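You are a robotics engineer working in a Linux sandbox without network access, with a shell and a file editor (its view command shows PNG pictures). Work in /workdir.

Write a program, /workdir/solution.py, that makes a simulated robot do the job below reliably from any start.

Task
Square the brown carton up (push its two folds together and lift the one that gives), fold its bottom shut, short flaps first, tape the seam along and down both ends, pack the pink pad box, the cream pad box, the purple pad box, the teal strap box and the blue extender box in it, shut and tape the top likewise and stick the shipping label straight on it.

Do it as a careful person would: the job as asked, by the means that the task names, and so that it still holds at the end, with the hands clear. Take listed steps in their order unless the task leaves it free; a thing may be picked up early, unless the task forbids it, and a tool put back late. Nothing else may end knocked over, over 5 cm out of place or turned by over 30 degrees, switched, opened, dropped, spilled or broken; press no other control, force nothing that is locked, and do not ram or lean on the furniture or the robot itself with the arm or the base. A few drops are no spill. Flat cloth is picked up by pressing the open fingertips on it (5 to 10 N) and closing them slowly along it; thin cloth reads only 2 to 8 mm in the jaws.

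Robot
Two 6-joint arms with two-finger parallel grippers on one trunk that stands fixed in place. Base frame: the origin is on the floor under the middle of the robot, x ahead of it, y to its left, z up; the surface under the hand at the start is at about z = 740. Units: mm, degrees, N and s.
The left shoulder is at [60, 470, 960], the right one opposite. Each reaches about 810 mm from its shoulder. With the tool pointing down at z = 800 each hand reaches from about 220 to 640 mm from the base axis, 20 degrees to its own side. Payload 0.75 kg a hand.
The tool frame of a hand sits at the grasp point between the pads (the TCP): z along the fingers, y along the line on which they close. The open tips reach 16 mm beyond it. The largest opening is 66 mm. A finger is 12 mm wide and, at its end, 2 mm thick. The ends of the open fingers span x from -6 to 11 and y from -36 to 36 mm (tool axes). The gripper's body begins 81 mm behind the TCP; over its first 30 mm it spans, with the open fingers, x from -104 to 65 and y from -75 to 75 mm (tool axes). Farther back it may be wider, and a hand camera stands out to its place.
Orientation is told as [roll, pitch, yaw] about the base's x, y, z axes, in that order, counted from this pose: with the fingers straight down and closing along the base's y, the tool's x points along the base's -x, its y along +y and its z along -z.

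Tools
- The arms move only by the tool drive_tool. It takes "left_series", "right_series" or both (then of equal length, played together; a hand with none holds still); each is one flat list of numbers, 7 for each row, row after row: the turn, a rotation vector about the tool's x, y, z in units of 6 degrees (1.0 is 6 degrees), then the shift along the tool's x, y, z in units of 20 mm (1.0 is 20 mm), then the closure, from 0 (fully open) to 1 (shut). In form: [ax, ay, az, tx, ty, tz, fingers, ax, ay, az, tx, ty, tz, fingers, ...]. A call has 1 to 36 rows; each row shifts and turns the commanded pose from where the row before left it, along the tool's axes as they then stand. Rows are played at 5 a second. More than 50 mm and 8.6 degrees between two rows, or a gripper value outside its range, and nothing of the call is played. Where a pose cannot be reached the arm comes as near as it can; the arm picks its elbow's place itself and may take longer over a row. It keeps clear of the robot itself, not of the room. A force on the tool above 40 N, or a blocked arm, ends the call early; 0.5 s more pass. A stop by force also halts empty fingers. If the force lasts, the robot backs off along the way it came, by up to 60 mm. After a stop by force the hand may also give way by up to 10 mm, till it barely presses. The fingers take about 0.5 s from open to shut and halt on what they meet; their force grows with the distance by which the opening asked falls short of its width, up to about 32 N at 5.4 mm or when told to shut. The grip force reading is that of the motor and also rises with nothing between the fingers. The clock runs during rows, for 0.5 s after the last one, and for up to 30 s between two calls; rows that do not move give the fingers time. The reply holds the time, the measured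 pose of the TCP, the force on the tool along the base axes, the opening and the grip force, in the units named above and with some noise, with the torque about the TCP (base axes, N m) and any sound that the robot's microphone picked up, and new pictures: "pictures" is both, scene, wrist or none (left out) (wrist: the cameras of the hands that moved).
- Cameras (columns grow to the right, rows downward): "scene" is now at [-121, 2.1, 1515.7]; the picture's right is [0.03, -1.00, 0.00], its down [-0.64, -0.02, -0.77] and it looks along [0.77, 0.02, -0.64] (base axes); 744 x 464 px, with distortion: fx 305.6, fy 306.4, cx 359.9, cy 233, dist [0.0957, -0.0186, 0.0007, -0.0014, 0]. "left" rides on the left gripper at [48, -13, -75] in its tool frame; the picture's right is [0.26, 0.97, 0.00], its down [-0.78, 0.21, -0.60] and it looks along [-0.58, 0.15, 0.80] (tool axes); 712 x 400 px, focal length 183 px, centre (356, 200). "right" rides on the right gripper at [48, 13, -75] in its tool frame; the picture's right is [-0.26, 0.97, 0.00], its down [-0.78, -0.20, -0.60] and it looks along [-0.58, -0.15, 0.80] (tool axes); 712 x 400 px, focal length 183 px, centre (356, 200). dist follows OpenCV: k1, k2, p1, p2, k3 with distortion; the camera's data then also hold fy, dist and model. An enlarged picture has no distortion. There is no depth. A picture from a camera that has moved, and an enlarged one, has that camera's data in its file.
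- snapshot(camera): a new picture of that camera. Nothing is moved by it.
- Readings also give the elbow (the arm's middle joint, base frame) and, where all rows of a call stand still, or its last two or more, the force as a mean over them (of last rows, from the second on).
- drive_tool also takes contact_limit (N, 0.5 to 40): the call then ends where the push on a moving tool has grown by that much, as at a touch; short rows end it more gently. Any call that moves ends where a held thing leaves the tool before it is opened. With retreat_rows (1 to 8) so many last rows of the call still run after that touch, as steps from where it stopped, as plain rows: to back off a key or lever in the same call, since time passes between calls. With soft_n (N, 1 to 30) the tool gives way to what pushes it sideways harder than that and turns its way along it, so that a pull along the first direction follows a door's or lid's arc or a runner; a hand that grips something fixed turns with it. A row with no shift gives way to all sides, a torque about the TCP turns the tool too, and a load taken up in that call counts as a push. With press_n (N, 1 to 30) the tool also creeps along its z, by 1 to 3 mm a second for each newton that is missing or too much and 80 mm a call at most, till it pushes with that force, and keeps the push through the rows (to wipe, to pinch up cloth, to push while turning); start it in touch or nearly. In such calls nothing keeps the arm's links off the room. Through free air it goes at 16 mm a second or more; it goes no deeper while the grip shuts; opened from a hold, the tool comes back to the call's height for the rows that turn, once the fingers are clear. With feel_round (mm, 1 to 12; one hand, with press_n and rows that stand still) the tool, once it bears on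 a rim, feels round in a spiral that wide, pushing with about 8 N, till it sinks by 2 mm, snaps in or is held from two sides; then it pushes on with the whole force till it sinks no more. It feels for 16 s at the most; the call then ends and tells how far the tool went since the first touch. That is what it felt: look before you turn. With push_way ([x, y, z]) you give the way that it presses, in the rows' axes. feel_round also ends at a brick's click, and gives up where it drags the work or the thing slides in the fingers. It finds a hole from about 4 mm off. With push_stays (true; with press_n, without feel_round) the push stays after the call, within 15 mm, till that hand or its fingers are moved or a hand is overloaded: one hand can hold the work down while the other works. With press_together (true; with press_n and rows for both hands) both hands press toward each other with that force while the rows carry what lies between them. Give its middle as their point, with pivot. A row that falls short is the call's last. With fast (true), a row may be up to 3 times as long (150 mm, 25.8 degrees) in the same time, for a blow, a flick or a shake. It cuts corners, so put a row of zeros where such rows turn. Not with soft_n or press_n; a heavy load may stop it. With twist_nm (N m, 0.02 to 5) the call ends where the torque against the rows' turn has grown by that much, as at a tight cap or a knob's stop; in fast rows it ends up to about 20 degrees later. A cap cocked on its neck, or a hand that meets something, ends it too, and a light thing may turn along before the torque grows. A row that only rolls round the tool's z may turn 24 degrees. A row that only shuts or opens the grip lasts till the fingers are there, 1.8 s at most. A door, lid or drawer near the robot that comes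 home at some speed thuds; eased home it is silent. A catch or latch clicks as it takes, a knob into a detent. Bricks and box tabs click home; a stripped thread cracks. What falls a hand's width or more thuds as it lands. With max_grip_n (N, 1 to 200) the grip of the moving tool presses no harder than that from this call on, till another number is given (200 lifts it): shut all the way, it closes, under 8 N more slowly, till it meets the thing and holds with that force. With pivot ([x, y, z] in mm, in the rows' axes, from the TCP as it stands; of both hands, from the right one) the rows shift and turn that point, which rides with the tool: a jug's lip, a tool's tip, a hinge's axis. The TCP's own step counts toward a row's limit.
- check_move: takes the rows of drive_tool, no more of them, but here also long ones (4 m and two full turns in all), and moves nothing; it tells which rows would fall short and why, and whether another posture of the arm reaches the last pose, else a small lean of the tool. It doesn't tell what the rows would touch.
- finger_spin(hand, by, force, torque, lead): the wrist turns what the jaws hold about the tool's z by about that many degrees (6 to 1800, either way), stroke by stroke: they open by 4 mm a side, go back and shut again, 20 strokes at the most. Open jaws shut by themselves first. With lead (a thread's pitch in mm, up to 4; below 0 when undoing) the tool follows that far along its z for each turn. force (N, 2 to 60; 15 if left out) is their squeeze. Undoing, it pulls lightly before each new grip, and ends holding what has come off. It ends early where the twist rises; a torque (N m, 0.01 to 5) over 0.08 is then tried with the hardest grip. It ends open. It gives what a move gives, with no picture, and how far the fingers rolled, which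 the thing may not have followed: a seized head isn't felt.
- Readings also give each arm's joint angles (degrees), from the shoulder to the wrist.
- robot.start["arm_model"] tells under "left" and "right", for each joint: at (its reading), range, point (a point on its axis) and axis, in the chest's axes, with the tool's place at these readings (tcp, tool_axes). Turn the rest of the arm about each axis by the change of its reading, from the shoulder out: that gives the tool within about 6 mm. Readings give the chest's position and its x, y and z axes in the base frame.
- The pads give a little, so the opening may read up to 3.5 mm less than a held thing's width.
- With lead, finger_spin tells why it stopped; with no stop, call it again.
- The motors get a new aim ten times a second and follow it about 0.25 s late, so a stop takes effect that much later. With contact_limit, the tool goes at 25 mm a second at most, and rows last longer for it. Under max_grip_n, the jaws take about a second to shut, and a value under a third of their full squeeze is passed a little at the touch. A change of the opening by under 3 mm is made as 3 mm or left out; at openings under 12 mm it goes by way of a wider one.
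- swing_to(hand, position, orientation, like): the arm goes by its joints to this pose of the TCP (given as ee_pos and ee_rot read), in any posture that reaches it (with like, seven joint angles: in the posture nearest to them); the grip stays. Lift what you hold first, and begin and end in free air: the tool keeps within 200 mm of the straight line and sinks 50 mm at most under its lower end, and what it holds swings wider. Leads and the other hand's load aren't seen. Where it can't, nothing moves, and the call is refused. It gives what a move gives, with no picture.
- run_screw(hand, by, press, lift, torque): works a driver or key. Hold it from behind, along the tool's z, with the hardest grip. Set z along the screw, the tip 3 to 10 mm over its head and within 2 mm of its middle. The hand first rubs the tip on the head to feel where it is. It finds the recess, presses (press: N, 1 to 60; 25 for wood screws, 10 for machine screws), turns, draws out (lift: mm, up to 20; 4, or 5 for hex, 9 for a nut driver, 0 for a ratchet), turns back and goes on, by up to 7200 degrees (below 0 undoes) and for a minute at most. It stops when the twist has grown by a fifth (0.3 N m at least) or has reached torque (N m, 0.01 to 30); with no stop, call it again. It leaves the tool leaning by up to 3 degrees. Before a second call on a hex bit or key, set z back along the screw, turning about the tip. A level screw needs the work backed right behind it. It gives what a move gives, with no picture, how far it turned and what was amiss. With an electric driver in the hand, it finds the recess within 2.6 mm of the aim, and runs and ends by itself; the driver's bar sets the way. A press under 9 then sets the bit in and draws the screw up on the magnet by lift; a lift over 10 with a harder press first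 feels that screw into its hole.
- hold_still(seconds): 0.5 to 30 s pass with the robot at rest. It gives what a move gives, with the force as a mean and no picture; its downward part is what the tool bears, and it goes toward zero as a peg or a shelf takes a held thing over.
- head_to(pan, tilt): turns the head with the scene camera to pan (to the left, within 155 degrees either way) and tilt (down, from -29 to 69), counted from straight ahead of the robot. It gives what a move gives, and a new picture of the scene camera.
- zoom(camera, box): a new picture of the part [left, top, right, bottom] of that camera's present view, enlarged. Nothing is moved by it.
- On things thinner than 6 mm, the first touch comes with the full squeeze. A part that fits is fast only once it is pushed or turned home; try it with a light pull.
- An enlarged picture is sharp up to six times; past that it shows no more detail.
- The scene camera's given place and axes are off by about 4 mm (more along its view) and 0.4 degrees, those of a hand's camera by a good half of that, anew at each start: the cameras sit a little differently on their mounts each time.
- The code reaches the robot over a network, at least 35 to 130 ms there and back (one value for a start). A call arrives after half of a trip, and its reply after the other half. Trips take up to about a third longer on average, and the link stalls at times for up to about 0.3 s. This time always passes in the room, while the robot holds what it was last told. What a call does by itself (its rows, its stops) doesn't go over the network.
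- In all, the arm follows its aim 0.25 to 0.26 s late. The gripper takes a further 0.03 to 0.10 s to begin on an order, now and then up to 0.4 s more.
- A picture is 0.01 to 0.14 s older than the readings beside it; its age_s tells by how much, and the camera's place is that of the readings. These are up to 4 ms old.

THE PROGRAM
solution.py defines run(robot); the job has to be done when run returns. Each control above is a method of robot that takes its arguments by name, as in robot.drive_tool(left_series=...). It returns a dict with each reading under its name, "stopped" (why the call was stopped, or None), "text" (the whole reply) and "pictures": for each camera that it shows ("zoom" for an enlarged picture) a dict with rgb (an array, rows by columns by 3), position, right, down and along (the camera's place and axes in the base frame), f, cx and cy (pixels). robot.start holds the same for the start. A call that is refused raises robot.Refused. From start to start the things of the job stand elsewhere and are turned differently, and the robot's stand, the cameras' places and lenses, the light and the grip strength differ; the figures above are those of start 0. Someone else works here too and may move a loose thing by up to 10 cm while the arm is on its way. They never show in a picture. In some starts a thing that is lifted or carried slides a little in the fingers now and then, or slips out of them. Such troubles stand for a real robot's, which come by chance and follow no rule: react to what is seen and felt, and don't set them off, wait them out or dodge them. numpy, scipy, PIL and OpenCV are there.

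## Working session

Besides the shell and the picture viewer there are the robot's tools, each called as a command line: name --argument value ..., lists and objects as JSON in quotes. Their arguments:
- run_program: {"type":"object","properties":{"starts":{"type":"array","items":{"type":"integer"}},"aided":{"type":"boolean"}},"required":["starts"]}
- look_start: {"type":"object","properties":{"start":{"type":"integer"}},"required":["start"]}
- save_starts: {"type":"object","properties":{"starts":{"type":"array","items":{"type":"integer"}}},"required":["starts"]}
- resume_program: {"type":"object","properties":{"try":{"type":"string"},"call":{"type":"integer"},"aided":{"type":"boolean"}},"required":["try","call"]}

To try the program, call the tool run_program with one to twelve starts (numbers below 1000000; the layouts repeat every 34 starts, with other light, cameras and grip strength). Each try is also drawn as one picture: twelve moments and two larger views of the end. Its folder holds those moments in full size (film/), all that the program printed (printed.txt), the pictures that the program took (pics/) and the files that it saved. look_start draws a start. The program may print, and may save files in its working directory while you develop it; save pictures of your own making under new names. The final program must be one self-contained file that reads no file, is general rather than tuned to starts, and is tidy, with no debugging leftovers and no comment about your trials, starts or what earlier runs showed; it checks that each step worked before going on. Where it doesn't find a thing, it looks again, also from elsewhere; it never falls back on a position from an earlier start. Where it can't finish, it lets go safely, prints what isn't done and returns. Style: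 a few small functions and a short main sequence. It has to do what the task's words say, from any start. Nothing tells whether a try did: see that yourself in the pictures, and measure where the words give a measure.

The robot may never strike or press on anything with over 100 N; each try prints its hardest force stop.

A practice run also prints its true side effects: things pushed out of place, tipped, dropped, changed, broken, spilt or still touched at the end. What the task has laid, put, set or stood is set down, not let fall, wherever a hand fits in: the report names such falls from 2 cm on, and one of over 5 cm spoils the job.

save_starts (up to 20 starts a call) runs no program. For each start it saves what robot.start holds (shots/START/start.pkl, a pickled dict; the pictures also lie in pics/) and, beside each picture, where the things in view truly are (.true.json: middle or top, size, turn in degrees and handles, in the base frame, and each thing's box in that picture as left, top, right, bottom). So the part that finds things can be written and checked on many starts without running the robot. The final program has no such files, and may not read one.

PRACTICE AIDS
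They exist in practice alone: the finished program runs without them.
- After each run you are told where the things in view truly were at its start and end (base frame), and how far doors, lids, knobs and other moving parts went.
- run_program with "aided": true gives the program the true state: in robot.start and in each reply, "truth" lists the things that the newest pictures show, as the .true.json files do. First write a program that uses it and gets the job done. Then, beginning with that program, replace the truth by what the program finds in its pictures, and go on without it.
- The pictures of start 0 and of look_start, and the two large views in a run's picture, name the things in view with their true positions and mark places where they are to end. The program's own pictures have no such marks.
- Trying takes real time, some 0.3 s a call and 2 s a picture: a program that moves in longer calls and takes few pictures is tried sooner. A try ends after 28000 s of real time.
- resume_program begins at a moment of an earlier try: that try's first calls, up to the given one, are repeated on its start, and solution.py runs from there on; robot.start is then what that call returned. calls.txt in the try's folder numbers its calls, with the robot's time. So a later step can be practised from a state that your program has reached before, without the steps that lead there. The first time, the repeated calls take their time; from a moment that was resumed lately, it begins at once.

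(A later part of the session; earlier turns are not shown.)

```bash
cd /workdir && cat dev/core.py; sed -n 312,326p dev/steps.py
```

```text
"""Erect a carton, tape its bottom, pack it, tape its top and label it.

Lengths are in mm, angles in degrees. A pose is (position, rotation matrix) in the base frame.
"""
from contextlib import suppress
from functools import partial

import cv2
import numpy as np
from scipy.spatial.transform import Rotation

HANDS = ("left", "right")
X, Y, Z = np.eye(3)
TABLE, FREE_AIR = 740.0, 1090.0
DOWN = np.diag([-1.0, 1.0, -1.0])
SHOULDER = {"left": np.array([60.0, 470.0, 960.0]), "right": np.array([60.0, -470.0, 960.0])}
MIRROR = {"left": np.array([-1, 1, 1, -1, 1, -1]), "right": np.ones(6)}
JOINT_RANGE = np.array([[-175, -104, 2, -175, -105, -175], [175, 70, 178, 175, 126, 175]])
STIFFNESS = np.array([160, 210, 250, 70, 70, 10])  # of the joints, N m per radian
OPEN, SHUT = 0.0, 1.0


class Failed(Exception):
    """A step of the job could not be done."""


class Refused(Failed):
    """The robot would not make a move."""


# ---------------------------------------------------------------- geometry

def vec(*values):
    return np.array(values, float)


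def norm(v):
    return float(np.linalg.norm(v))


def unit(v):
    return np.asarray(v, float) / norm(v)


def sin(deg):
    return np.sin(np.radians(deg))


def cos(deg):
    return np.cos(np.radians(deg))


def wrap(deg, period=360):
    return (deg + period / 2) % period - period / 2


def heading(v):
    return float(np.degrees(np.arctan2(v[1], v[0])))


def spin(rotvec):
    return cv2.Rodrigues(np.radians(np.asarray(rotvec, float)))[0]


def turn(axis, deg):
    return spin(unit(axis) * deg)


def rotvec(R):
    return Rotation.from_matrix(R).as_rotvec(degrees=True)


def opening(mm):
    return 1 - mm / 66


def aim(z, y):
    """Tool axes with the fingers along z, closing as nearly as possible along y."""
    z = unit(z)
    y = unit(y - np.dot(y, z) * z)
    return np.column_stack([np.cross(y, z), y, z])


def between(a, b, share):
    return a[0] + (b[0] - a[0]) * share, a[1] @ spin(rotvec(a[1].T @ b[1]) * share)


def forward(hand, q):
    R = turn(Z, q[0]) @ turn(Y, q[1])
    elbow = SHOULDER[hand] + R @ vec(60, 0, 300)
    R = R @ turn(Y, q[2])
    wrist = elbow + 300 * R[:, 2]
    R = R @ turn(Z, q[3]) @ turn(Y, q[4]) @ turn(Z, q[5])
    return wrist + 200 * R[:, 2], R


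def inverse(hand, p, R, flipped=False, reach=605.9):
    """Joint angles for a pose; where the wrist would be beyond reach, those of the stretched arm."""
    w = p - 200 * R[:, 2] - SHOULDER[hand]
    upper, fore = np.hypot(60, 300), 300.0
    d = min(norm(w), reach)
    lean = np.degrees(np.arctan2(np.hypot(w[0], w[1]), w[2]))
    shoulder = lean - np.degrees(np.arccos((upper**2 + d**2 - fore**2) / (2 * upper * d)) + np.arctan2(60, 300))
    forearm = lean + np.degrees(np.arccos((fore**2 + d**2 - upper**2) / (2 * fore * d)))
    M = (turn(Z, heading(w)) @ turn(Y, forearm)).T @ R
    roll, pitch, twist = heading(M[:, 2]), np.degrees(np.arccos(np.clip(M[2, 2], -1, 1))), heading([-M[2, 0], M[2, 1]])
    if flipped:
        roll, pitch, twist = wrap(roll + 180), -pitch, wrap(twist + 180)
    return vec(heading(w), shoulder, forearm - shoulder, roll, pitch, twist)


def shifted(hand, q, by):
    """The change of the first three joints that shifts the tool by so much."""
    return np.linalg.solve(np.column_stack([forward(hand, q + d)[0] - forward(hand, q)[0] for d in np.eye(6)[:3]]), by)


def next_joints(hand, p, R, last):
    """Joint angles for a pose close to the last ones. Where a straight wrist would make the forearm spin, the tool stays a little turned."""
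    q = min((inverse(hand, p, R, flipped, 602) for flipped in (False, True)), key=lambda q: abs(wrap(q[3] - last[3])))
    q = last + wrap(q - last)
    excess = q[3] - np.clip(q[3], last[3] - 3 * abs(q[4]), last[3] + 3 * abs(q[4]))
    if excess and q[2] > 40:
        q[3:] = q[3] - excess, q[4] * cos(excess), q[5] + excess
        q[:3] += shifted(hand, q, p - forward(hand, q)[0])
    return q


def slack(hand, p, R, flipped=False):
    """Degrees left to the nearest joint limit, to the stretched elbow or to the straight wrist."""
    q = inverse(hand, p, R, flipped)
    return min((q - JOINT_RANGE[0]).min(), (JOINT_RANGE[1] - q).min(), q[2] - 20, abs(q[4]) - 5)


def ease(hand, way, flipped):
    """The least slack along straight lines through some poses."""
    poses = [between(a, b, k / 6) for a, b in zip(way, way[1:]) for k in range(6)] + [way[-1][:2]]
    jump = np.abs(np.diff([inverse(hand, *pose, flipped) for pose in poses], axis=0)).max(initial=0)
    return min(slack(hand, *pose, flipped) for pose in poses) - max(0, jump - 60)


def comfort(hand, poses):
    """The least slack over some poses, in the posture that suits them best."""
    return max(min(slack(hand, *pose[:2], flipped) for pose in poses) for flipped in (False, True))


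def rising(hand, pose, flipped):
    """Poses from this one up into the free air: straight up if the arm can do that, else with the wrist held still."""
    path = [(pose[0] + up * Z, pose[1]) for up in np.arange(0, max(1, FREE_AIR + 35 - pose[0][2]), 35)]
    if ease(hand, [path[0], path[-1]], flipped) > 8:
        return path
    q, path = inverse(hand, *pose[:2], flipped), path[:1]
    while path[-1][0][2] < FREE_AIR and len(path) < 16:
        p = path[-1][0]
        out = (p - SHOULDER[hand]) * vec(1, 1, 0)
        drift = np.clip(35 - norm(out) / 10, -16, 16) * np.interp(p[2], [900, 1100], [0.25, 1])
        step = shifted(hand, q, 32 * Z + drift * unit(out))
        q[:3] += step / max(1, np.abs(step).max() / 7)
        path.append(forward(hand, q))
    return path


# ---------------------------------------------------------------- the robot

class Arm:
    """One arm: its calibration, its last reading and the pose that it is told to hold."""

    def __init__(self, hand):
        self.hand = hand
        self.errors = np.zeros(15)  # joint zeros, place of the base, turn and shift of the camera
        self.closure, self.sense, self.source = OPEN, np.zeros(6), None

    def update(self, reply):
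        get = lambda name: np.array(reply[f"{self.hand}_{name}"], float)
        self.read = get("ee_pos"), Rotation.from_euler("xyz", get("ee_rot"), degrees=True).as_matrix() @ DOWN
        self.joints = np.delete(get("joint angles"), 2) * MIRROR[self.hand]
        self.force, self.width = get("force"), float(get("gripper_width"))
        self.flipped = self.joints[4] < 0

    def corrected(self, read, joints, errors):
        (p0, R0), (p1, R1) = forward(self.hand, joints), forward(self.hand, joints + errors[:6])
        return read[0] + p1 - p0 + errors[6:9], R1 @ R0.T @ read[1]

    @property
    def pose(self):
        return self.corrected(self.read, self.joints, self.errors)

    def rest(self):
        """Takes the measured pose as the commanded one, as the robot does after a stop."""
        self.told, self.goal, self.aimed, self.trim, self.load = self.read, self.pose, self.joints, np.zeros(6), 0

    @property
    def miss(self):
        """The shift and the turn that would take the tool to its goal."""
        return np.r_[self.goal[0] - self.pose[0], rotvec(self.goal[1] @ self.pose[1].T)]

    def order(self, p, R, near):
        """What to ask for, against zero errors, sag and friction, so that the tool truly gets to (p, R) in a posture near that one."""
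        q = next_joints(self.hand, p + self.trim[:3] - self.errors[6:9], spin(self.trim[3:]) @ R, near + self.errors[:6]) - self.errors[:6]
        q = np.clip(q, *(JOINT_RANGE + [[2, 2, 14, 2, 1.5, 2], [-2] * 6]))
        heights = np.array([at[2] + vec(-100, 16) * axes[2, 2] for at, axes in (forward(self.hand, q + d) for d in np.eye(7, 6))])
        to_mass, to_tips = (heights[6] - heights[:6]).T / np.radians(1000)
        q += np.degrees(self.load * to_tips / STIFFNESS)
        self.sense = np.clip(self.sense + (q - self.aimed) / 0.15, -1, 1)
        self.goal, self.aimed = (p, R), q
        sag = vec(0, 3, 0, 3.3, 3.3, 0) * to_mass + vec(0, -0.2, 0.5, 0, 0, 0)
        friction = vec(0.2, 0.35 + 1.25 * abs(to_mass[1]), 0.45, 0.18, 0.2, 0.2)
        return forward(self.hand, q - sag + friction * self.sense)


class Rig:
    """Moves the arms to true poses in the base frame and takes calibrated pictures."""

    def __init__(self, robot):
        self.robot = robot
        self.arms = {hand: Arm(hand) for hand in HANDS}
        self.left, self.right = self.arms.values()
        self.scene_errors = np.zeros(6)
        self.white, self.places, self.attempt = {}, {}, 0
        self.scene = self.edge = self.gun_home = self.work_place = None
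        for arm in self.arms.values():
            arm.update(robot.start)
            arm.rest()

    def call(self, name, **args):
        try:
            reply = getattr(self.robot, name)(**args)
        except self.robot.Refused as refusal:
            raise Refused(str(refusal)) from None
        if "left_ee_pos" in reply:
            for arm in self.arms.values():
                arm.update(reply)
        return reply

    def drive(self, arms, name, **args):
        """Makes a call that moves these arms, and fails if they did not get through it. Returns the sounds heard."""
        try:
            reply = self.call(name, **args)
            if reply["stopped"] or "out of reach" in reply["text"]:
                raise Failed(f"a move was cut short: {reply['stopped'] or 'out of reach'}")
        except Failed:
            for arm in arms:
                arm.rest()
            raise
        return [word for line in reply["text"].splitlines() if line.startswith("heard:") for word in line.replace(",", " ").split()[1:]]

    def swing(self, arm, p, R, flips=(False,)):
        """Takes the arm by its joints to a pose, in the nearest of these postures, arching over the lower of the two ends."""
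        start = arm.joints
        end = min((inverse(arm.hand, p, R, flipped) for flipped in flips), key=lambda q: norm(q - start))
        legs = int(np.abs(end - start).max() // (65 if start[4] * end[4] > 0 else 35)) + 1
        shares, done, floor = np.linspace(0, 1, legs + 1)[1:].tolist(), 0.0, min(arm.pose[0][2], p[2])
        arm.trim = np.zeros(6)
        while shares:
            q = start + (end - start) * shares[0]
            while shares[0] < 1 and forward(arm.hand, q)[0][2] < floor and q[1] > JOINT_RANGE[0, 1] + 10:
                q[1] -= 3
            arm.told = arm.order(*forward(arm.hand, q), q - arm.errors[:6])
            like = np.insert(q * MIRROR[arm.hand], 2, 0)
            angles = Rotation.from_matrix(arm.told[1] @ DOWN).as_euler("xyz", degrees=True)
            try:
                self.drive([arm], "swing_to", hand=arm.hand, position=arm.told[0].tolist(), orientation=angles.tolist(), like=like.tolist())
                done = shares.pop(0)
            except Refused:
                if (shares[0] - done) * legs < 0.2:
                    raise
                shares.insert(0, (done + shares[0]) / 2)

    def play(self, paths, **options):
        """Plays one pose a row for each arm in paths. Returns the sounds heard."""
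        count, heard = max(map(len, paths.values())), []
        for first in range(0, count, 36):
            series = {}
            for arm, path in paths.items():
                rows = series[f"{arm.hand}_series"] = []
                for i in range(first, min(count, first + 36)):
                    p, R, *closure = path[min(i, len(path) - 1)]
                    arm.closure = closure[0] if closure else arm.closure
                    p, R = arm.order(p, R, arm.aimed)
                    shift, twist = arm.told[1].T @ (p - arm.told[0]), rotvec(arm.told[1].T @ R)
                    shift, twist = shift / max(1, norm(shift) / 49.5), twist / max(1, norm(twist) / 8.5)
                    arm.told = arm.told[0] + arm.told[1] @ shift, arm.told[1] @ spin(twist)
                    rows += [*(twist / 6).tolist(), *(shift / 20).tolist(), float(arm.closure)]
            heard += self.drive(paths, "drive_tool", **series, **options)
        return heard

    def move(self, ways, step=40, **options):
        """Takes each arm along straight lines through its list of poses, all in time with each other."""
        paths = {arm: [arm.goal] for arm in ways}
        for leg in range(max(map(len, ways.values()))):
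            ends = {arm: way[min(leg, len(way) - 1)] for arm, way in ways.items()}
            starts = {arm: path[-1] for arm, path in paths.items()}
            rows = max(max(norm(ends[a][0] - starts[a][0]) / step, norm(rotvec(starts[a][1].T @ ends[a][1])) / 7.5) for a in ways)
            rows = max(1, int(np.ceil(rows)))
            for arm, end in ends.items():
                paths[arm] += [(*between(starts[arm], end, (i + 1) / rows), *end[2:]) for i in range(rows)]
        return self.play({arm: path[1:] for arm, path in paths.items()}, **options)

    def go(self, arm, *way, **options):
        return self.move({arm: way}, **options)

    def shift(self, arm, by, **options):
        return self.go(arm, (arm.goal[0] + by, arm.goal[1]), **options)

    def leave(self, *arms):
        """Lifts the arms into the free air."""
        paths = {arm: rising(arm.hand, arm.goal, arm.flipped)[1:] for arm in arms if arm.goal[0][2] < FREE_AIR}
        if paths:
            self.play(paths)

    def enter(self, ways):
        """Brings each arm from above to the first of its poses, in the posture that suits them all."""
        self.leave(*ways)
        paths = {}
        for arm, way in ways.items():
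            flipped = ease(arm.hand, way, True) > ease(arm.hand, way, False)
            paths[arm] = [(*pose, *way[0][2:]) for pose in rising(arm.hand, way[0], flipped)[::-1]]
            self.swing(arm, *paths[arm][0][:2], [flipped])
        return self.play(paths)

    def settle(self, *arms, within=1.5, tries=3, ways=1):
        """Trims the command till the soft joints have truly brought each tool to its goal, in these ways of the six."""
        for _ in range(tries):
            off = [arm for arm in arms if norm(arm.miss * ways) > within]
            if not off:
                break
            for arm in off:
                arm.trim = np.clip(arm.trim + 0.8 * arm.miss * ways, -20, 20)
            self.play({arm: [arm.goal] * 2 for arm in off})

    def press_in(self, poses, depths, lag):
        """Takes arms through poses(depth), depth by depth, till they trail by lag in all or meet a firm push. Returns that depth."""
        for depth in depths:
            self.move({arm: [pose] for arm, pose in poses(depth).items()}, step=5)
            ways = {arm: unit(pose[0] - arm.goal[0]) for arm, pose in poses(depth + 1).items()}
            note(f"   press {depth}", [(round(arm.miss[:3] @ way), round(norm(arm.force))) for arm, way in ways.items()])
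            if sum(arm.miss[:3] @ way for arm, way in ways.items()) > lag or max(norm(arm.force) for arm in ways) > 31:
                break
        return depth

    def bear(self, arm, load):
        """Presses the fingertips straight down with so many newtons, by bending each soft joint as far as that takes."""
        for arm.load in np.linspace(arm.load, load, 3)[1:]:
            self.play({arm: [arm.goal] * 2})

    def grip(self, arm, closure, **options):
        self.play({arm: [(*arm.goal, closure)] * 3}, **options)
        return arm.width

    def take(self, arm, source, force=200):
        """Grips a thing that can be set down again at the pose source."""
        arm.source = source
        self.grip(arm, SHUT, max_grip_n=force)

    def release(self, arm, width):
        arm.source = None
        self.grip(arm, opening(width), max_grip_n=200)

    def look_ahead(self):
        self.scene = View(self, "scene", self.call("head_to", pan=0, tilt=45)["pictures"]["scene"])

    def snap(self, camera):
        return View(self, camera, self.call("snapshot", camera=camera)["pictures"][camera])

    def zoom(self, points, view=None, margin=0.12):
        """An enlarged picture of the part of a camera's view that holds these points."""
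        view = view or self.scene
        pixels, size = view.project(points), np.array(view.rgb.shape[1::-1])
        middle, span = (pixels.max(0) + pixels.min(0)) / 2, np.ptp(pixels, axis=0)
        half = size / 2 * np.clip((span / size).max() * (1 + 2 * margin), 1 / 6, 0.9)
        middle = np.clip(middle, half, size - half)
        box = [int(round(c)) for c in (*(middle - half), *(middle + half))]
        return View(self, view.camera, self.call("zoom", camera=view.camera, box=box)["pictures"]["zoom"])


# ---------------------------------------------------------------- pictures

class View:
    """A picture, with its colours balanced and its camera put where it truly is."""

    def __init__(self, rig, camera, picture):
        self.camera, self.rgb = camera, picture["rgb"]
        self.focal = vec(picture["f"], picture.get("fy", picture["f"]))
        self.centre = vec(picture["cx"], picture["cy"]) - 0.5
        self.dist = np.array(picture.get("dist", np.zeros(5)), float)
        axes = np.column_stack([picture["right"], picture["down"], picture["along"]])
        self.given = np.array(picture["position"], float), Rotation.from_matrix(axes).as_matrix()
        self.arm = rig.arms.get(camera)
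        if self.arm:
            self.read, self.joints = self.arm.read, self.arm.joints
        self.place(self.arm.errors if self.arm else rig.scene_errors)
        if camera not in rig.white:
            rig.white[camera] = white_of(self.rgb)
        self.colour = cv2.GaussianBlur(self.rgb.astype(np.float32), (0, 0), 0.8) / rig.white[camera]

    def place(self, errors):
        p, R = self.given
        if self.arm:
            self.tool = self.arm.corrected(self.read, self.joints, errors)
            carry = self.tool[1] @ self.read[1].T
            p, R = self.tool[0] + carry @ (p - self.read[0]), carry @ R
        self.eye, self.axes = p + R @ errors[-3:], R @ spin(errors[-6:-3])

    def project(self, points):
        local = (np.reshape(points, (-1, 3)) - self.eye) @ self.axes
        xy = local[:, :2] / np.maximum(local[:, 2:], 1.0)
        r2 = np.minimum((xy**2).sum(1, keepdims=True), 3.0)
        return self.centre + self.focal * xy * (1 + self.dist[0] * r2 + self.dist[1] * r2**2)

    def onto(self, pixels, z):
        """The points at height z that these pixels show."""
        xy = seen = (np.reshape(pixels, (-1, 2)) - self.centre) / self.focal
        for _ in range(6):
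            r2 = (xy**2).sum(1, keepdims=True)
            xy = seen / (1 + self.dist[0] * r2 + self.dist[1] * r2**2)
        rays = np.c_[xy, np.ones(len(xy))] @ self.axes.T
        return self.eye + rays * (z - self.eye[2]) / np.minimum(rays[:, 2:], -1e-3)

    def sample(self, image, pixels):
        """Values of an image at these pixels; not a number outside it."""
        maps = np.reshape(pixels, (-1, np.shape(pixels)[-2], 2)).astype(np.float32)
        values = cv2.remap(image, maps[..., 0], maps[..., 1], cv2.INTER_LINEAR, borderValue=(np.nan,) * 3)
        return values.reshape(np.shape(pixels)[:-1] + image.shape[2:])


def white_of(rgb):
    """The camera's colour cast, from the grey room that fills most of a wide picture."""
    pixels = cv2.blur(rgb.astype(np.float32), (5, 5)).reshape(-1, 3) + 1
    pixels = pixels[(pixels.mean(1) > np.percentile(pixels.mean(1), 50)) & (pixels.max(1) < 250)]
    tint = np.log(pixels / pixels[:, 1:2])
    grey = np.median(tint, axis=0)
    for reach in (0.2, 0.1, 0.05):
        near = np.abs(tint - grey).max(1) < reach
        grey = np.median(tint[near], axis=0) if near.any() else grey
    return (np.exp(grey) * np.median(pixels[near, 1] if near.any() else pixels[:, 1])).astype(np.float32)


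def tints(colour):
    """Brightness, red against blue, and green against both."""
    r, g, b = np.moveaxis(np.log(np.maximum(colour, 0) + 0.02), -1, 0)
    return colour.max(-1), r - b, g - (r + b) / 2
            if right.width < 12:
                raise
        astray = right.miss.reshape(2, 3) @ R * [[0, 1, 0], [1, 0, 1]]
        right.trim = np.clip(right.trim + 0.7 * (astray @ R.T).ravel(), -15, 15)
        note(f"  roll {vec(*at).round()}", gunlog(rig, rim, R, grip))
    return heard


def watch_roller(rig, grip):
    """The grip, allowing for how far the gun has swung sideways in the jaws: the roller's black end shows it."""
    origin, axes = held_gun(rig.right, grip)
    end = origin + axes @ (ROLLER + 29 * Z)
    disc, guess = arc(0, 0, 12.5, range(0, 360, 30), (0,)) @ axes.T + (end[2] - TABLE) * Z, end * vec(1, 1, 0)
    place, quality = locate(rig.zoom(end + block((-60, 60), (-60, 60), (0,))), "roller", guess, 30, 0, [disc])
    aside = (place - guess)[:2] @ axes[:2, 2] * (quality > SURE)
```

```bash
cd /workdir && cat dev/vision.py
```

```text
TINTS = {"grey": (0, 0), "card": (0.55, 0.06), "tape": (1.3, 0.15), "red": (1.1, -0.5), "board": (-0.13, 0.12),
         "pink": (0.18, -0.17), "cream": (0.13, 0.03), "purple": (-0.16, -0.24), "teal": (-0.47, 0.19), "blue": (-0.6, -0.04)}
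KINDRED = {"card": ("tape",), "red": ("pink",), "tape": ("card", "red", "pink")}


class Target:
    """How a kind of thing stands out in a picture: where it is, where it may be hidden, and a signal for its edges."""

    def __init__(self, view, kind):
        self.view = view
        light, warm, green = tints(view.colour)
        names = np.array(list(TINTS))[np.argmin([(warm - w)**2 + 3 * (green - g)**2 for w, g in TINTS.values()], axis=0)]
        pale = np.isin(names, ("grey", "cream"))
        hidden = (light < 0.2) | np.isin(names, list(GOODS) if kind == "board" else [])
        if kind == "white":
            mask, signal, hidden = pale & (light > 0.7), view.colour[..., 2], hidden & False
        elif kind == "black":
            mask, signal, hidden = hidden, -light, hidden & False
        else:
            mask = np.isin(names, [kind, *KINDRED.get(kind, ())])
            signal = np.mean(view.colour, -1) * (np.dstack([warm, green]) @ (unit(TINTS[kind] * vec(1, 3))))
            if kind == "cream":
                lit = (pale & (light > 0.85)).astype(np.float32)
                glare = pale & (light * cv2.blur(lit, (240, 240)) > 1.07 * cv2.blur(light * lit, (240, 240)))
                mask, signal = mask | glare, np.where(glare, 0.15, signal)
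        self.layers = np.dstack([mask & ~hidden, hidden, signal]).astype(np.float32)


def search(target, solids, guess, radius, turns):
    """The place within radius of the guess, at one of these turns, whose outline best covers the thing. With a score up to 1."""
    view, level = target.view, TABLE + np.vstack(solids)[:, 2].mean()
    size = np.linalg.norm(np.vstack(solids), axis=1).max() * 1.3 + 30
    cell = max(2.5, size / 45, radius / 90)
    half, small = int((radius + size) / cell), int(size / cell)
    grid = np.stack(np.meshgrid(*[np.arange(-half, half + 1) * cell] * 2), -1)
    points = np.dstack([grid + guess[:2], np.full(grid.shape[:2], level)])
    mask, hidden, _ = np.moveaxis(view.sample(target.layers, view.project(points).reshape(grid.shape)), -1, 0)
    seen = np.nan_to_num(2 * mask + hidden - 1)
    best = -1.0, guess
    for yaw in guess[2] + np.array(turns):
        cover = np.zeros((2 * small + 1,) * 2, np.float32)
        for solid in placed(solids, *guess[:2], yaw):
            shadow = view.eye[:2] + (solid - view.eye)[:, :2] * (level - view.eye[2]) / (solid[:, 2:] - view.eye[2])
            cv2.fillConvexPoly(cover, cv2.convexHull(np.round((shadow - guess[:2]) / cell + small).astype(np.int32)), 1)
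        ring = cv2.dilate(cover, np.ones((7, 7), np.uint8)) - cover
        score = cv2.filter2D(seen, -1, cover / cover.sum() - ring / max(ring.sum(), 1)) / 2 - (np.linalg.norm(grid, axis=-1) > radius)
        at = np.unravel_index(score.argmax(), score.shape)
        if score[at] > best[0]:
            best = score[at], vec(*(guess[:2] + grid[at]), yaw)
    return best[1], best[0]


def outline(view, solids, spacing=7):
    """Points on the outline of some convex solids, as blends of two corners, with outward normals."""
    corners, first = np.vstack(solids), np.cumsum([0] + [len(s) for s in solids])
    pixels = np.clip(view.project(corners), -3000, 3000)
    cover = np.zeros(view.rgb.shape[:2], np.uint8)
    rows = []
    for a, b in zip(first, first[1:]):
        hull = a + cv2.convexHull(pixels[a:b].astype(np.float32), returnPoints=False)[:, 0]
        cv2.fillConvexPoly(cover, np.round(pixels[hull] * 16).astype(np.int32), 1, shift=4)
        for i, j in zip(hull, np.roll(hull, -1)):
            side = pixels[j] - pixels[i]
            count = int(min(norm(side), 1500) / spacing)
            rows += [(i, j, (k + 0.5) / count, side[1] / norm(side), -side[0] / norm(side)) for k in range(count)]
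    rows = np.reshape(rows, (-1, 5))
    blend = np.zeros((len(rows), len(corners)))
    blend[np.arange(len(rows)), rows[:, 0].astype(int)] = 1 - rows[:, 2]
    blend[np.arange(len(rows)), rows[:, 1].astype(int)] = rows[:, 2]
    if not len(rows):
        return blend, rows[:, 3:]
    beyond = view.project(blend @ corners)[:, None] + rows[:, None, 3:] * vec(2, 5)[:, None]
    free = view.sample(cover.astype(np.float32), beyond).max(1) < 0.5
    return blend[free], rows[free, 3:]


def find_edges(target, solids, reach):
    """Matches the solids' outline with the thing's edges in the picture, within reach pixels."""
    blend, normals = outline(target.view, solids)
    if not len(blend):
        return blend, normals, normals, 0
    pixels = target.view.project(blend @ np.vstack(solids))
    steps = np.arange(-reach - 4, reach + 4.1, 0.5)
    mask, hidden, signal = np.moveaxis(target.view.sample(target.layers, pixels[:, None] + normals[:, None] * steps[:, None]), -1, 0)
    fall = np.nan_to_num(signal[:, 6:-10] - signal[:, 10:-6])
    plain = (mask[:, :-16] > 0.5) & (mask[:, 16:] < 0.5) & (hidden[:, 16:] < 0.5)
    score = np.where(plain, fall, 0) / (1 + (steps[8:-8] / reach) ** 2)
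    best = score[:, 1:-1].argmax(1) + 1
    a, b, c = (fall[np.arange(len(best)), best + k] for k in (-1, 0, 1))
    offset = steps[8 + best] + 0.25 * np.clip((a - c) / np.minimum(a - 2 * b + c, -1e-6), -2, 2)
    good = score.max(1) > 0.02
    in_sight = good | (hidden[:, len(steps) // 2 + 8] < 0.5)
    return blend[good], normals[good], (pixels + normals * offset[:, None])[good], in_sight.sum()


def fit(targets, shape, start, spread, reaches=(25, 12, 6, 4), prepare=None, expected=None):
    """Adjusts the parameters of shape (a list of convex solids) till its outline lies on the edges seen.

    spread tells how far each may be from what is expected. Returns them, and the share of the
    outline in sight that then matches, for each picture.
    """
    values, spread = np.array(start, float), np.array(spread, float)
    expected = values.copy() if expected is None else expected

    def misses(values):
        if prepare:
            prepare(values)
        corners = np.vstack(shape(values))
        return [((t.view.project(blend @ corners) - seen) * normals).sum(1) for t, (blend, normals, seen, _) in zip(targets, edges)]

    for reach in reaches:
        if prepare:
            prepare(values)
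        edges = [find_edges(t, shape(values), reach) for t in targets]
        for _ in range(3):
            miss = np.concatenate(misses(values))
            slopes = np.column_stack([(np.concatenate(misses(values + d)) - miss) * 100 for d in np.diag(spread / 100)])
            scale = reach / 5
            weight = 0.3 / (scale**2 + miss**2)
            values += spread * np.linalg.solve((slopes.T * weight) @ slopes + np.eye(len(values)),
                                               -(slopes.T * weight) @ miss - (values - expected) / spread)
    return values, [(np.abs(m) < 2.5).sum() / max(e[3], 12) for m, e in zip(misses(values), edges)]


# ---------------------------------------------------------------- the things

LONG, WIDE, DEEP, FLAP = 123.5, 88.5, 50.5, 86.5  # the carton's outer half sizes, and a flap's length
UNDER = {"bottom": FLAP, "top": 3.5}  # how high its walls are off the table with this side up
GOODS = {"pink": (105, 52, 38), "cream": (105, 52, 38), "purple": (105, 52, 38), "teal": (75, 45, 32), "blue": (75, 45, 32)}
BOARD, LABEL = (350, 170, 8), (114, 76, 1)
GUN_LEVEL, LABEL_LEVEL = 29.0, 74.0  # above the table
ROLLER = vec(104, -60, 0)  # the tape gun's roller, from the middle of the roll


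def moved(solids, p, R=np.eye(3)):
    return [solid @ R.T + p for solid in solids]


def placed(solids, x, y, yaw, z=TABLE):
    return moved(solids, vec(x, y, z), turn(Z, yaw))


def frame(place, z=TABLE):
    return vec(*place[:2], z), turn(Z, place[2])


def block(xs, ys, zs):
    return np.array([(x, y, z) for x in xs for y in ys for z in zs], float)


def cuboid(length, width, height, foot=0.0):
    return [block((-length / 2, length / 2), (-width / 2, width / 2), (foot, foot + height))]


def arc(x, y, radius, angles, zs=(-22, 26)):
    return np.array([(x + radius * cos(a), y + radius * sin(a), z) for a in angles for z in zs])


def gun_parts():
    """The tape gun's red core and handle, from the middle of its roll, with x along the handle to the nose."""
    handle = np.vstack([block((-187, -59), (-37, -17), (-15, 13)), block((-189, -57), (-34.5, -19.5), (-17, 15))])
    return [arc(0, 0, 36, range(0, 360, 15), (26,)), handle]


def whole_gun():
    """The same with the roll and the tape that runs from it round the roller."""
    roller = arc(*ROLLER[:2], 13, range(206, 341, 15))
    return [arc(0, 0, 54, range(0, 360, 15)), gun_parts()[1], np.vstack([arc(0, 0, 54, [26]), roller[:2]]), roller]


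def flat_carton():
    """The upper faces of the flat carton. x runs from fold to fold, the raised one ahead."""
    def sheet(x0, x1, half, z0, z1):
        return np.array([(x, y, z) for x, z in ((x0, z0), (x1, z1)) for y in (-half, half)], float)
    return [sheet(-206, -35, 47, 7.5, 13.5), sheet(-202.5, -38, 133.5, 7.5, 13.5), sheet(-35, 206, 51, 13.5, 13.5),
            sheet(-32, 202.5, 137, 13.5, 13.5), sheet(-202.5, 32, 137, 3.5, 3.5), sheet(38, 202.5, 133.5, 3.5, 9.5)]


def carton(under, over):
    """The squared carton on the table, from below the middle of its walls, with flaps that stand out by so much below and above."""
    def ring(inset, low, high):
        return np.vstack([block((inset - 120, 120 - inset), (-WIDE, WIDE), (low, high)),
                          block((-LONG, LONG), (inset - 85, 85 - inset), (low + 4, high - 4))])
    return [ring(0, under, under + 2 * DEEP), ring(3.5, 0, under + 2 * DEEP + over)]


def long_flaps(under, *angles):
    """The near long flap, and the far one, turned in by these angles."""
    hinge, flap = vec(0, 3.5 - WIDE, under + 2 * DEEP), block((3.5 - LONG, LONG - 3.5), (-3.5, 0), (0, FLAP))
    return [(flap @ turn(X, angle) + hinge) * vec(1, side, 1) for angle, side in zip(angles, (1, -1))]


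def lying_carton(angle=90.0, far=FLAP):
    """The carton as a tube on its side, with its end walls raised by angle."""
    def laid(x, y, z):
        inner = np.clip(y, -85, 85)
        return x + inner * cos(angle), z - FLAP - DEEP, 3.5 + (inner + 85) * sin(angle) + y - inner
    return [np.column_stack(laid(*solid.T)) for solid in carton(FLAP, far)]


SURE = 1.1  # how well a shape has to fit a picture
SHAPES = {  # how each thing is seen
    "flat carton": ("card", flat_carton()),
    "lying carton": ("card", lying_carton()),
    "lying taped carton": ("card", lying_carton(far=3.5)),
    **{f"carton with its {side} {state}": ("card", solids) for side, under in UNDER.items() for state, solids in (
        ("open", carton(under, FLAP)), ("ajar", carton(under, 3.5) + long_flaps(under, 22)),
        ("loose", carton(under, 3.5) + long_flaps(under, 51, 51)), ("shut", carton(under, 1)))},
    "tape gun": ("red", moved(gun_parts(), GUN_LEVEL * Z)),
    "roller": ("black", None),
    "goods board": ("board", cuboid(*BOARD)),
    "label": ("white", cuboid(*LABEL, LABEL_LEVEL)),
    "stuck label": ("white", cuboid(*LABEL, UNDER["top"] + 2 * DEEP + 1)),
    **{name: (name, cuboid(*size, 4)) for name, size in GOODS.items()}}
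FACES = {"carton with its bottom shut": "taped", "lying taped carton": "plain", "carton with its top open": "hollow"}


def locate(view, name, guess, radius, turns=40, solids=None):
    """The place (x, y, heading) within radius of a guess where a thing best fits one picture, and how well: up to 2."""
    target, solids = Target(view, SHAPES[name][0]), solids or SHAPES[name][1]
    place, score = search(target, solids, guess, radius, np.arange(-turns, turns + 1, 8))
    place, score = search(target, solids, place, 25, np.arange(-6, 7, 2))
    scale = view.focal[0] / norm(view.eye - frame(place)[0])
    fits = [fit([target], lambda v: placed(solids, *v), start, [8, 8, 5], np.ceil(scale * vec(10, 5, 2) + 2)) for start in (place, guess)]
    place, (match,) = max(fits, key=lambda found: found[1])
    note(f"  locate {name} {view.camera} {place} score {score:.2f} match {match:.2f}")
    return place, score + match * (score > 0.4)


def surroundings(name, guess, radius):
    corners = np.vstack(placed(SHAPES[name][1], *guess))
    return np.vstack([corners + radius * way for way in (X, -X, Y, -Y)])


def find(rig, name, guess=None, radius=110, turns=40, free=HANDS):
    """Finds a thing with the scene camera; failing that, farther afield with the free hands parked, then with their cameras."""
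    guess = np.array(rig.places[name] if guess is None else guess, float)

    def views():
        yield rig.zoom(surroundings(name, guess, radius), margin=0), radius, turns
        park(rig, *free)
        yield rig.zoom(surroundings(name, guess, radius + 80), margin=0), radius + 80, min(88, turns + 24)
        for arm in map(rig.arms.get, free):
            for pose in [pose for pose in survey_poses(arm, frame(guess, TABLE + 120)[0]) if slack(arm.hand, *pose) > 10][:2]:
                rig.swing(arm, *pose)
                view = rig.snap(arm.hand)
                park(rig, arm.hand)
                yield view, radius + 40, turns

    for view, *scope in views():
        place, quality = locate(view, name, guess, *scope)
        if quality > SURE:
            rig.places[name] = place
            return place
    raise Failed(f"the {name} was not found")


def upper_face(view, place):
    """How the upper side of the carton looks."""
    top, R = frame(place, TABLE + 2 * DEEP + FLAP)
    pixels = view.project(top + block(range(-90, 91, 15), range(-60, 61, 10), (0,)) @ R.T)
    light, warm, _ = (view.sample(tint, pixels) for tint in tints(view.colour))
    return "hollow" if np.median(light) < 0.7 else "taped" if np.percentile(warm, 90) > np.median(warm) + 0.35 else "plain"


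def recognise(rig, names, guess, radius=110):
    """Which of these shapes the carton has now. Those with the same outline are told apart by their upper sides."""
    park(rig, *HANDS)
    view = rig.zoom(np.vstack([surroundings(name, guess, radius) for name in names]), margin=0)
    found = {name: locate(view, name, guess, radius) for name in names}
    alike = set(names) <= set(FACES)
    name = max(found, key=lambda name: found[name][1] + (alike and FACES[name] == upper_face(view, found[name][0])))
    if found[name][1] > SURE:
        rig.places["carton"] = found[name][0]
    return name


def find_opened(rig, guess):
    """The place of the carton that lies on its side, and the angle to which its end walls have risen."""
    target = Target(rig.zoom(np.vstack(placed(cuboid(620, 400, 180), *guess)), margin=0), "card")
    trials = [(*search(target, lying_carton(angle), guess, 160, range(-20, 21, 10)), angle) for angle in (2, 15, 30, 50, 70, 90, 110)]
    place, score, angle = max(trials, key=lambda trial: trial[1])
    values, (match,) = fit([target], lambda v: placed(lying_carton(v[3]), *v[:3]), [*place, angle], [15, 15, 6, 12], (25, 15, 8, 4))
    note(f"  opened {values} score {score:.2f} match {match:.2f} | {state(rig)}")
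    if score + match < 0.9:
        raise Failed("the carton was not found")
    return values[:3], values[3]


def table_edge(view):
    """The x at which the bright table begins."""
    xs = np.arange(130, 380, 4)
    light = view.sample(tints(view.colour)[0], view.project(block(xs, range(-450, 300, 10), (TABLE,))).reshape(len(xs), -1, 2))
    return xs[np.cumsum(np.nansum(np.sign(light - 0.62), axis=1)).argmin()] + 2.0


def apart(a, b):
    """How far the ends of a thing have moved between two places."""
    return norm((a - b)[:2]) + 1.5 * abs(wrap(a[2] - b[2]))


# ---------------------------------------------------------------- calibration

def park(rig, *hands):
    rig.leave(*map(rig.arms.get, hands))
    for arm in map(rig.arms.get, hands):
        side = np.sign(SHOULDER[arm.hand][1])
        if norm(arm.pose[0] - vec(220, 400 * side, 1100)) > 15:
            rig.swing(arm, vec(220, 400 * side, 1100), turn(Z, -20 * side) @ DOWN)


def survey_poses(arm, middle):
    """Four unlike postures from which a hand's camera sees a place."""
    out = (middle - SHOULDER[arm.hand]) * vec(1, 1, 0)
    ahead, side = unit(out), np.cross(Z, unit(out))
    for back, aside, height, twist in ((30, 0, 270, 0), (50, 120, 240, 50), (140, 0, 340, 0), (50, -110, 240, -50)):
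        p = middle - (back + 0.85 * max(0, norm(out) - 560)) * ahead + aside * side + height * Z
        yield p, aim(middle - p, side) @ turn(Z, twist) @ turn(Y, 10)


def calibrate(rig):
    """Finds the joints' zero errors and the cameras' mounting errors from many views of the flat carton."""
    park(rig, *HANDS)
    rig.look_ahead()
    place = find(rig, "flat carton", (440, -150, -90), 230)
    targets = [Target(rig.zoom(np.vstack(placed(flat_carton(), *place))), "card")]
    for arm in rig.arms.values():
        for pose in survey_poses(arm, frame(place)[0]):
            rig.swing(arm, *pose)
            targets.append(Target(rig.snap(arm.hand), "card"))
        park(rig, arm.hand)
    if apart(place, find(rig, "flat carton")) > 8:
        raise Failed("the flat carton has been moved")
    parts = {"scene": slice(3, 9), "left": slice(9, 24), "right": slice(24, 39)}

    def prepare(values):
        for t in targets:
            t.view.place(values[parts[t.view.camera]])

    arm_spread = [2, 0.5, 0.5, 3, 2, 3, 2.5, 2.5, 1.5, 0.25, 0.25, 0.25, 2, 2, 2]
    values, match = fit(targets, lambda v: placed(flat_carton(), *v[:3]), [*place] + [0] * 36,
                        [20, 20, 3, 0.4, 0.4, 0.4, 4, 4, 6] + 2 * arm_spread, (45, 30, 20, 12, 6, 4, 3), prepare)
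    note(f"  calibrate {np.round(match, 2).tolist()} {values}")
    if np.mean(match) < 0.6:
        raise Failed("the cameras' pictures do not agree")
    rig.scene_errors, rig.left.errors, rig.right.errors = (values[part] for part in parts.values())
    for arm in rig.arms.values():
        arm.goal = arm.pose


def survey(rig):
    """Finds all the things of the job."""
    rig.edge = table_edge(rig.snap("scene"))
    x, y, _ = find(rig, "flat carton")
    board = find(rig, "goods board", (x, y + 360, 0), 170)
    for name in GOODS:
        find(rig, name, board, 190, 88)
    find(rig, "tape gun", (x + 40, y - 300, 0), 190, 48)
    find(rig, "label", (x + 220, y - 130, 0), 160, 48)
```

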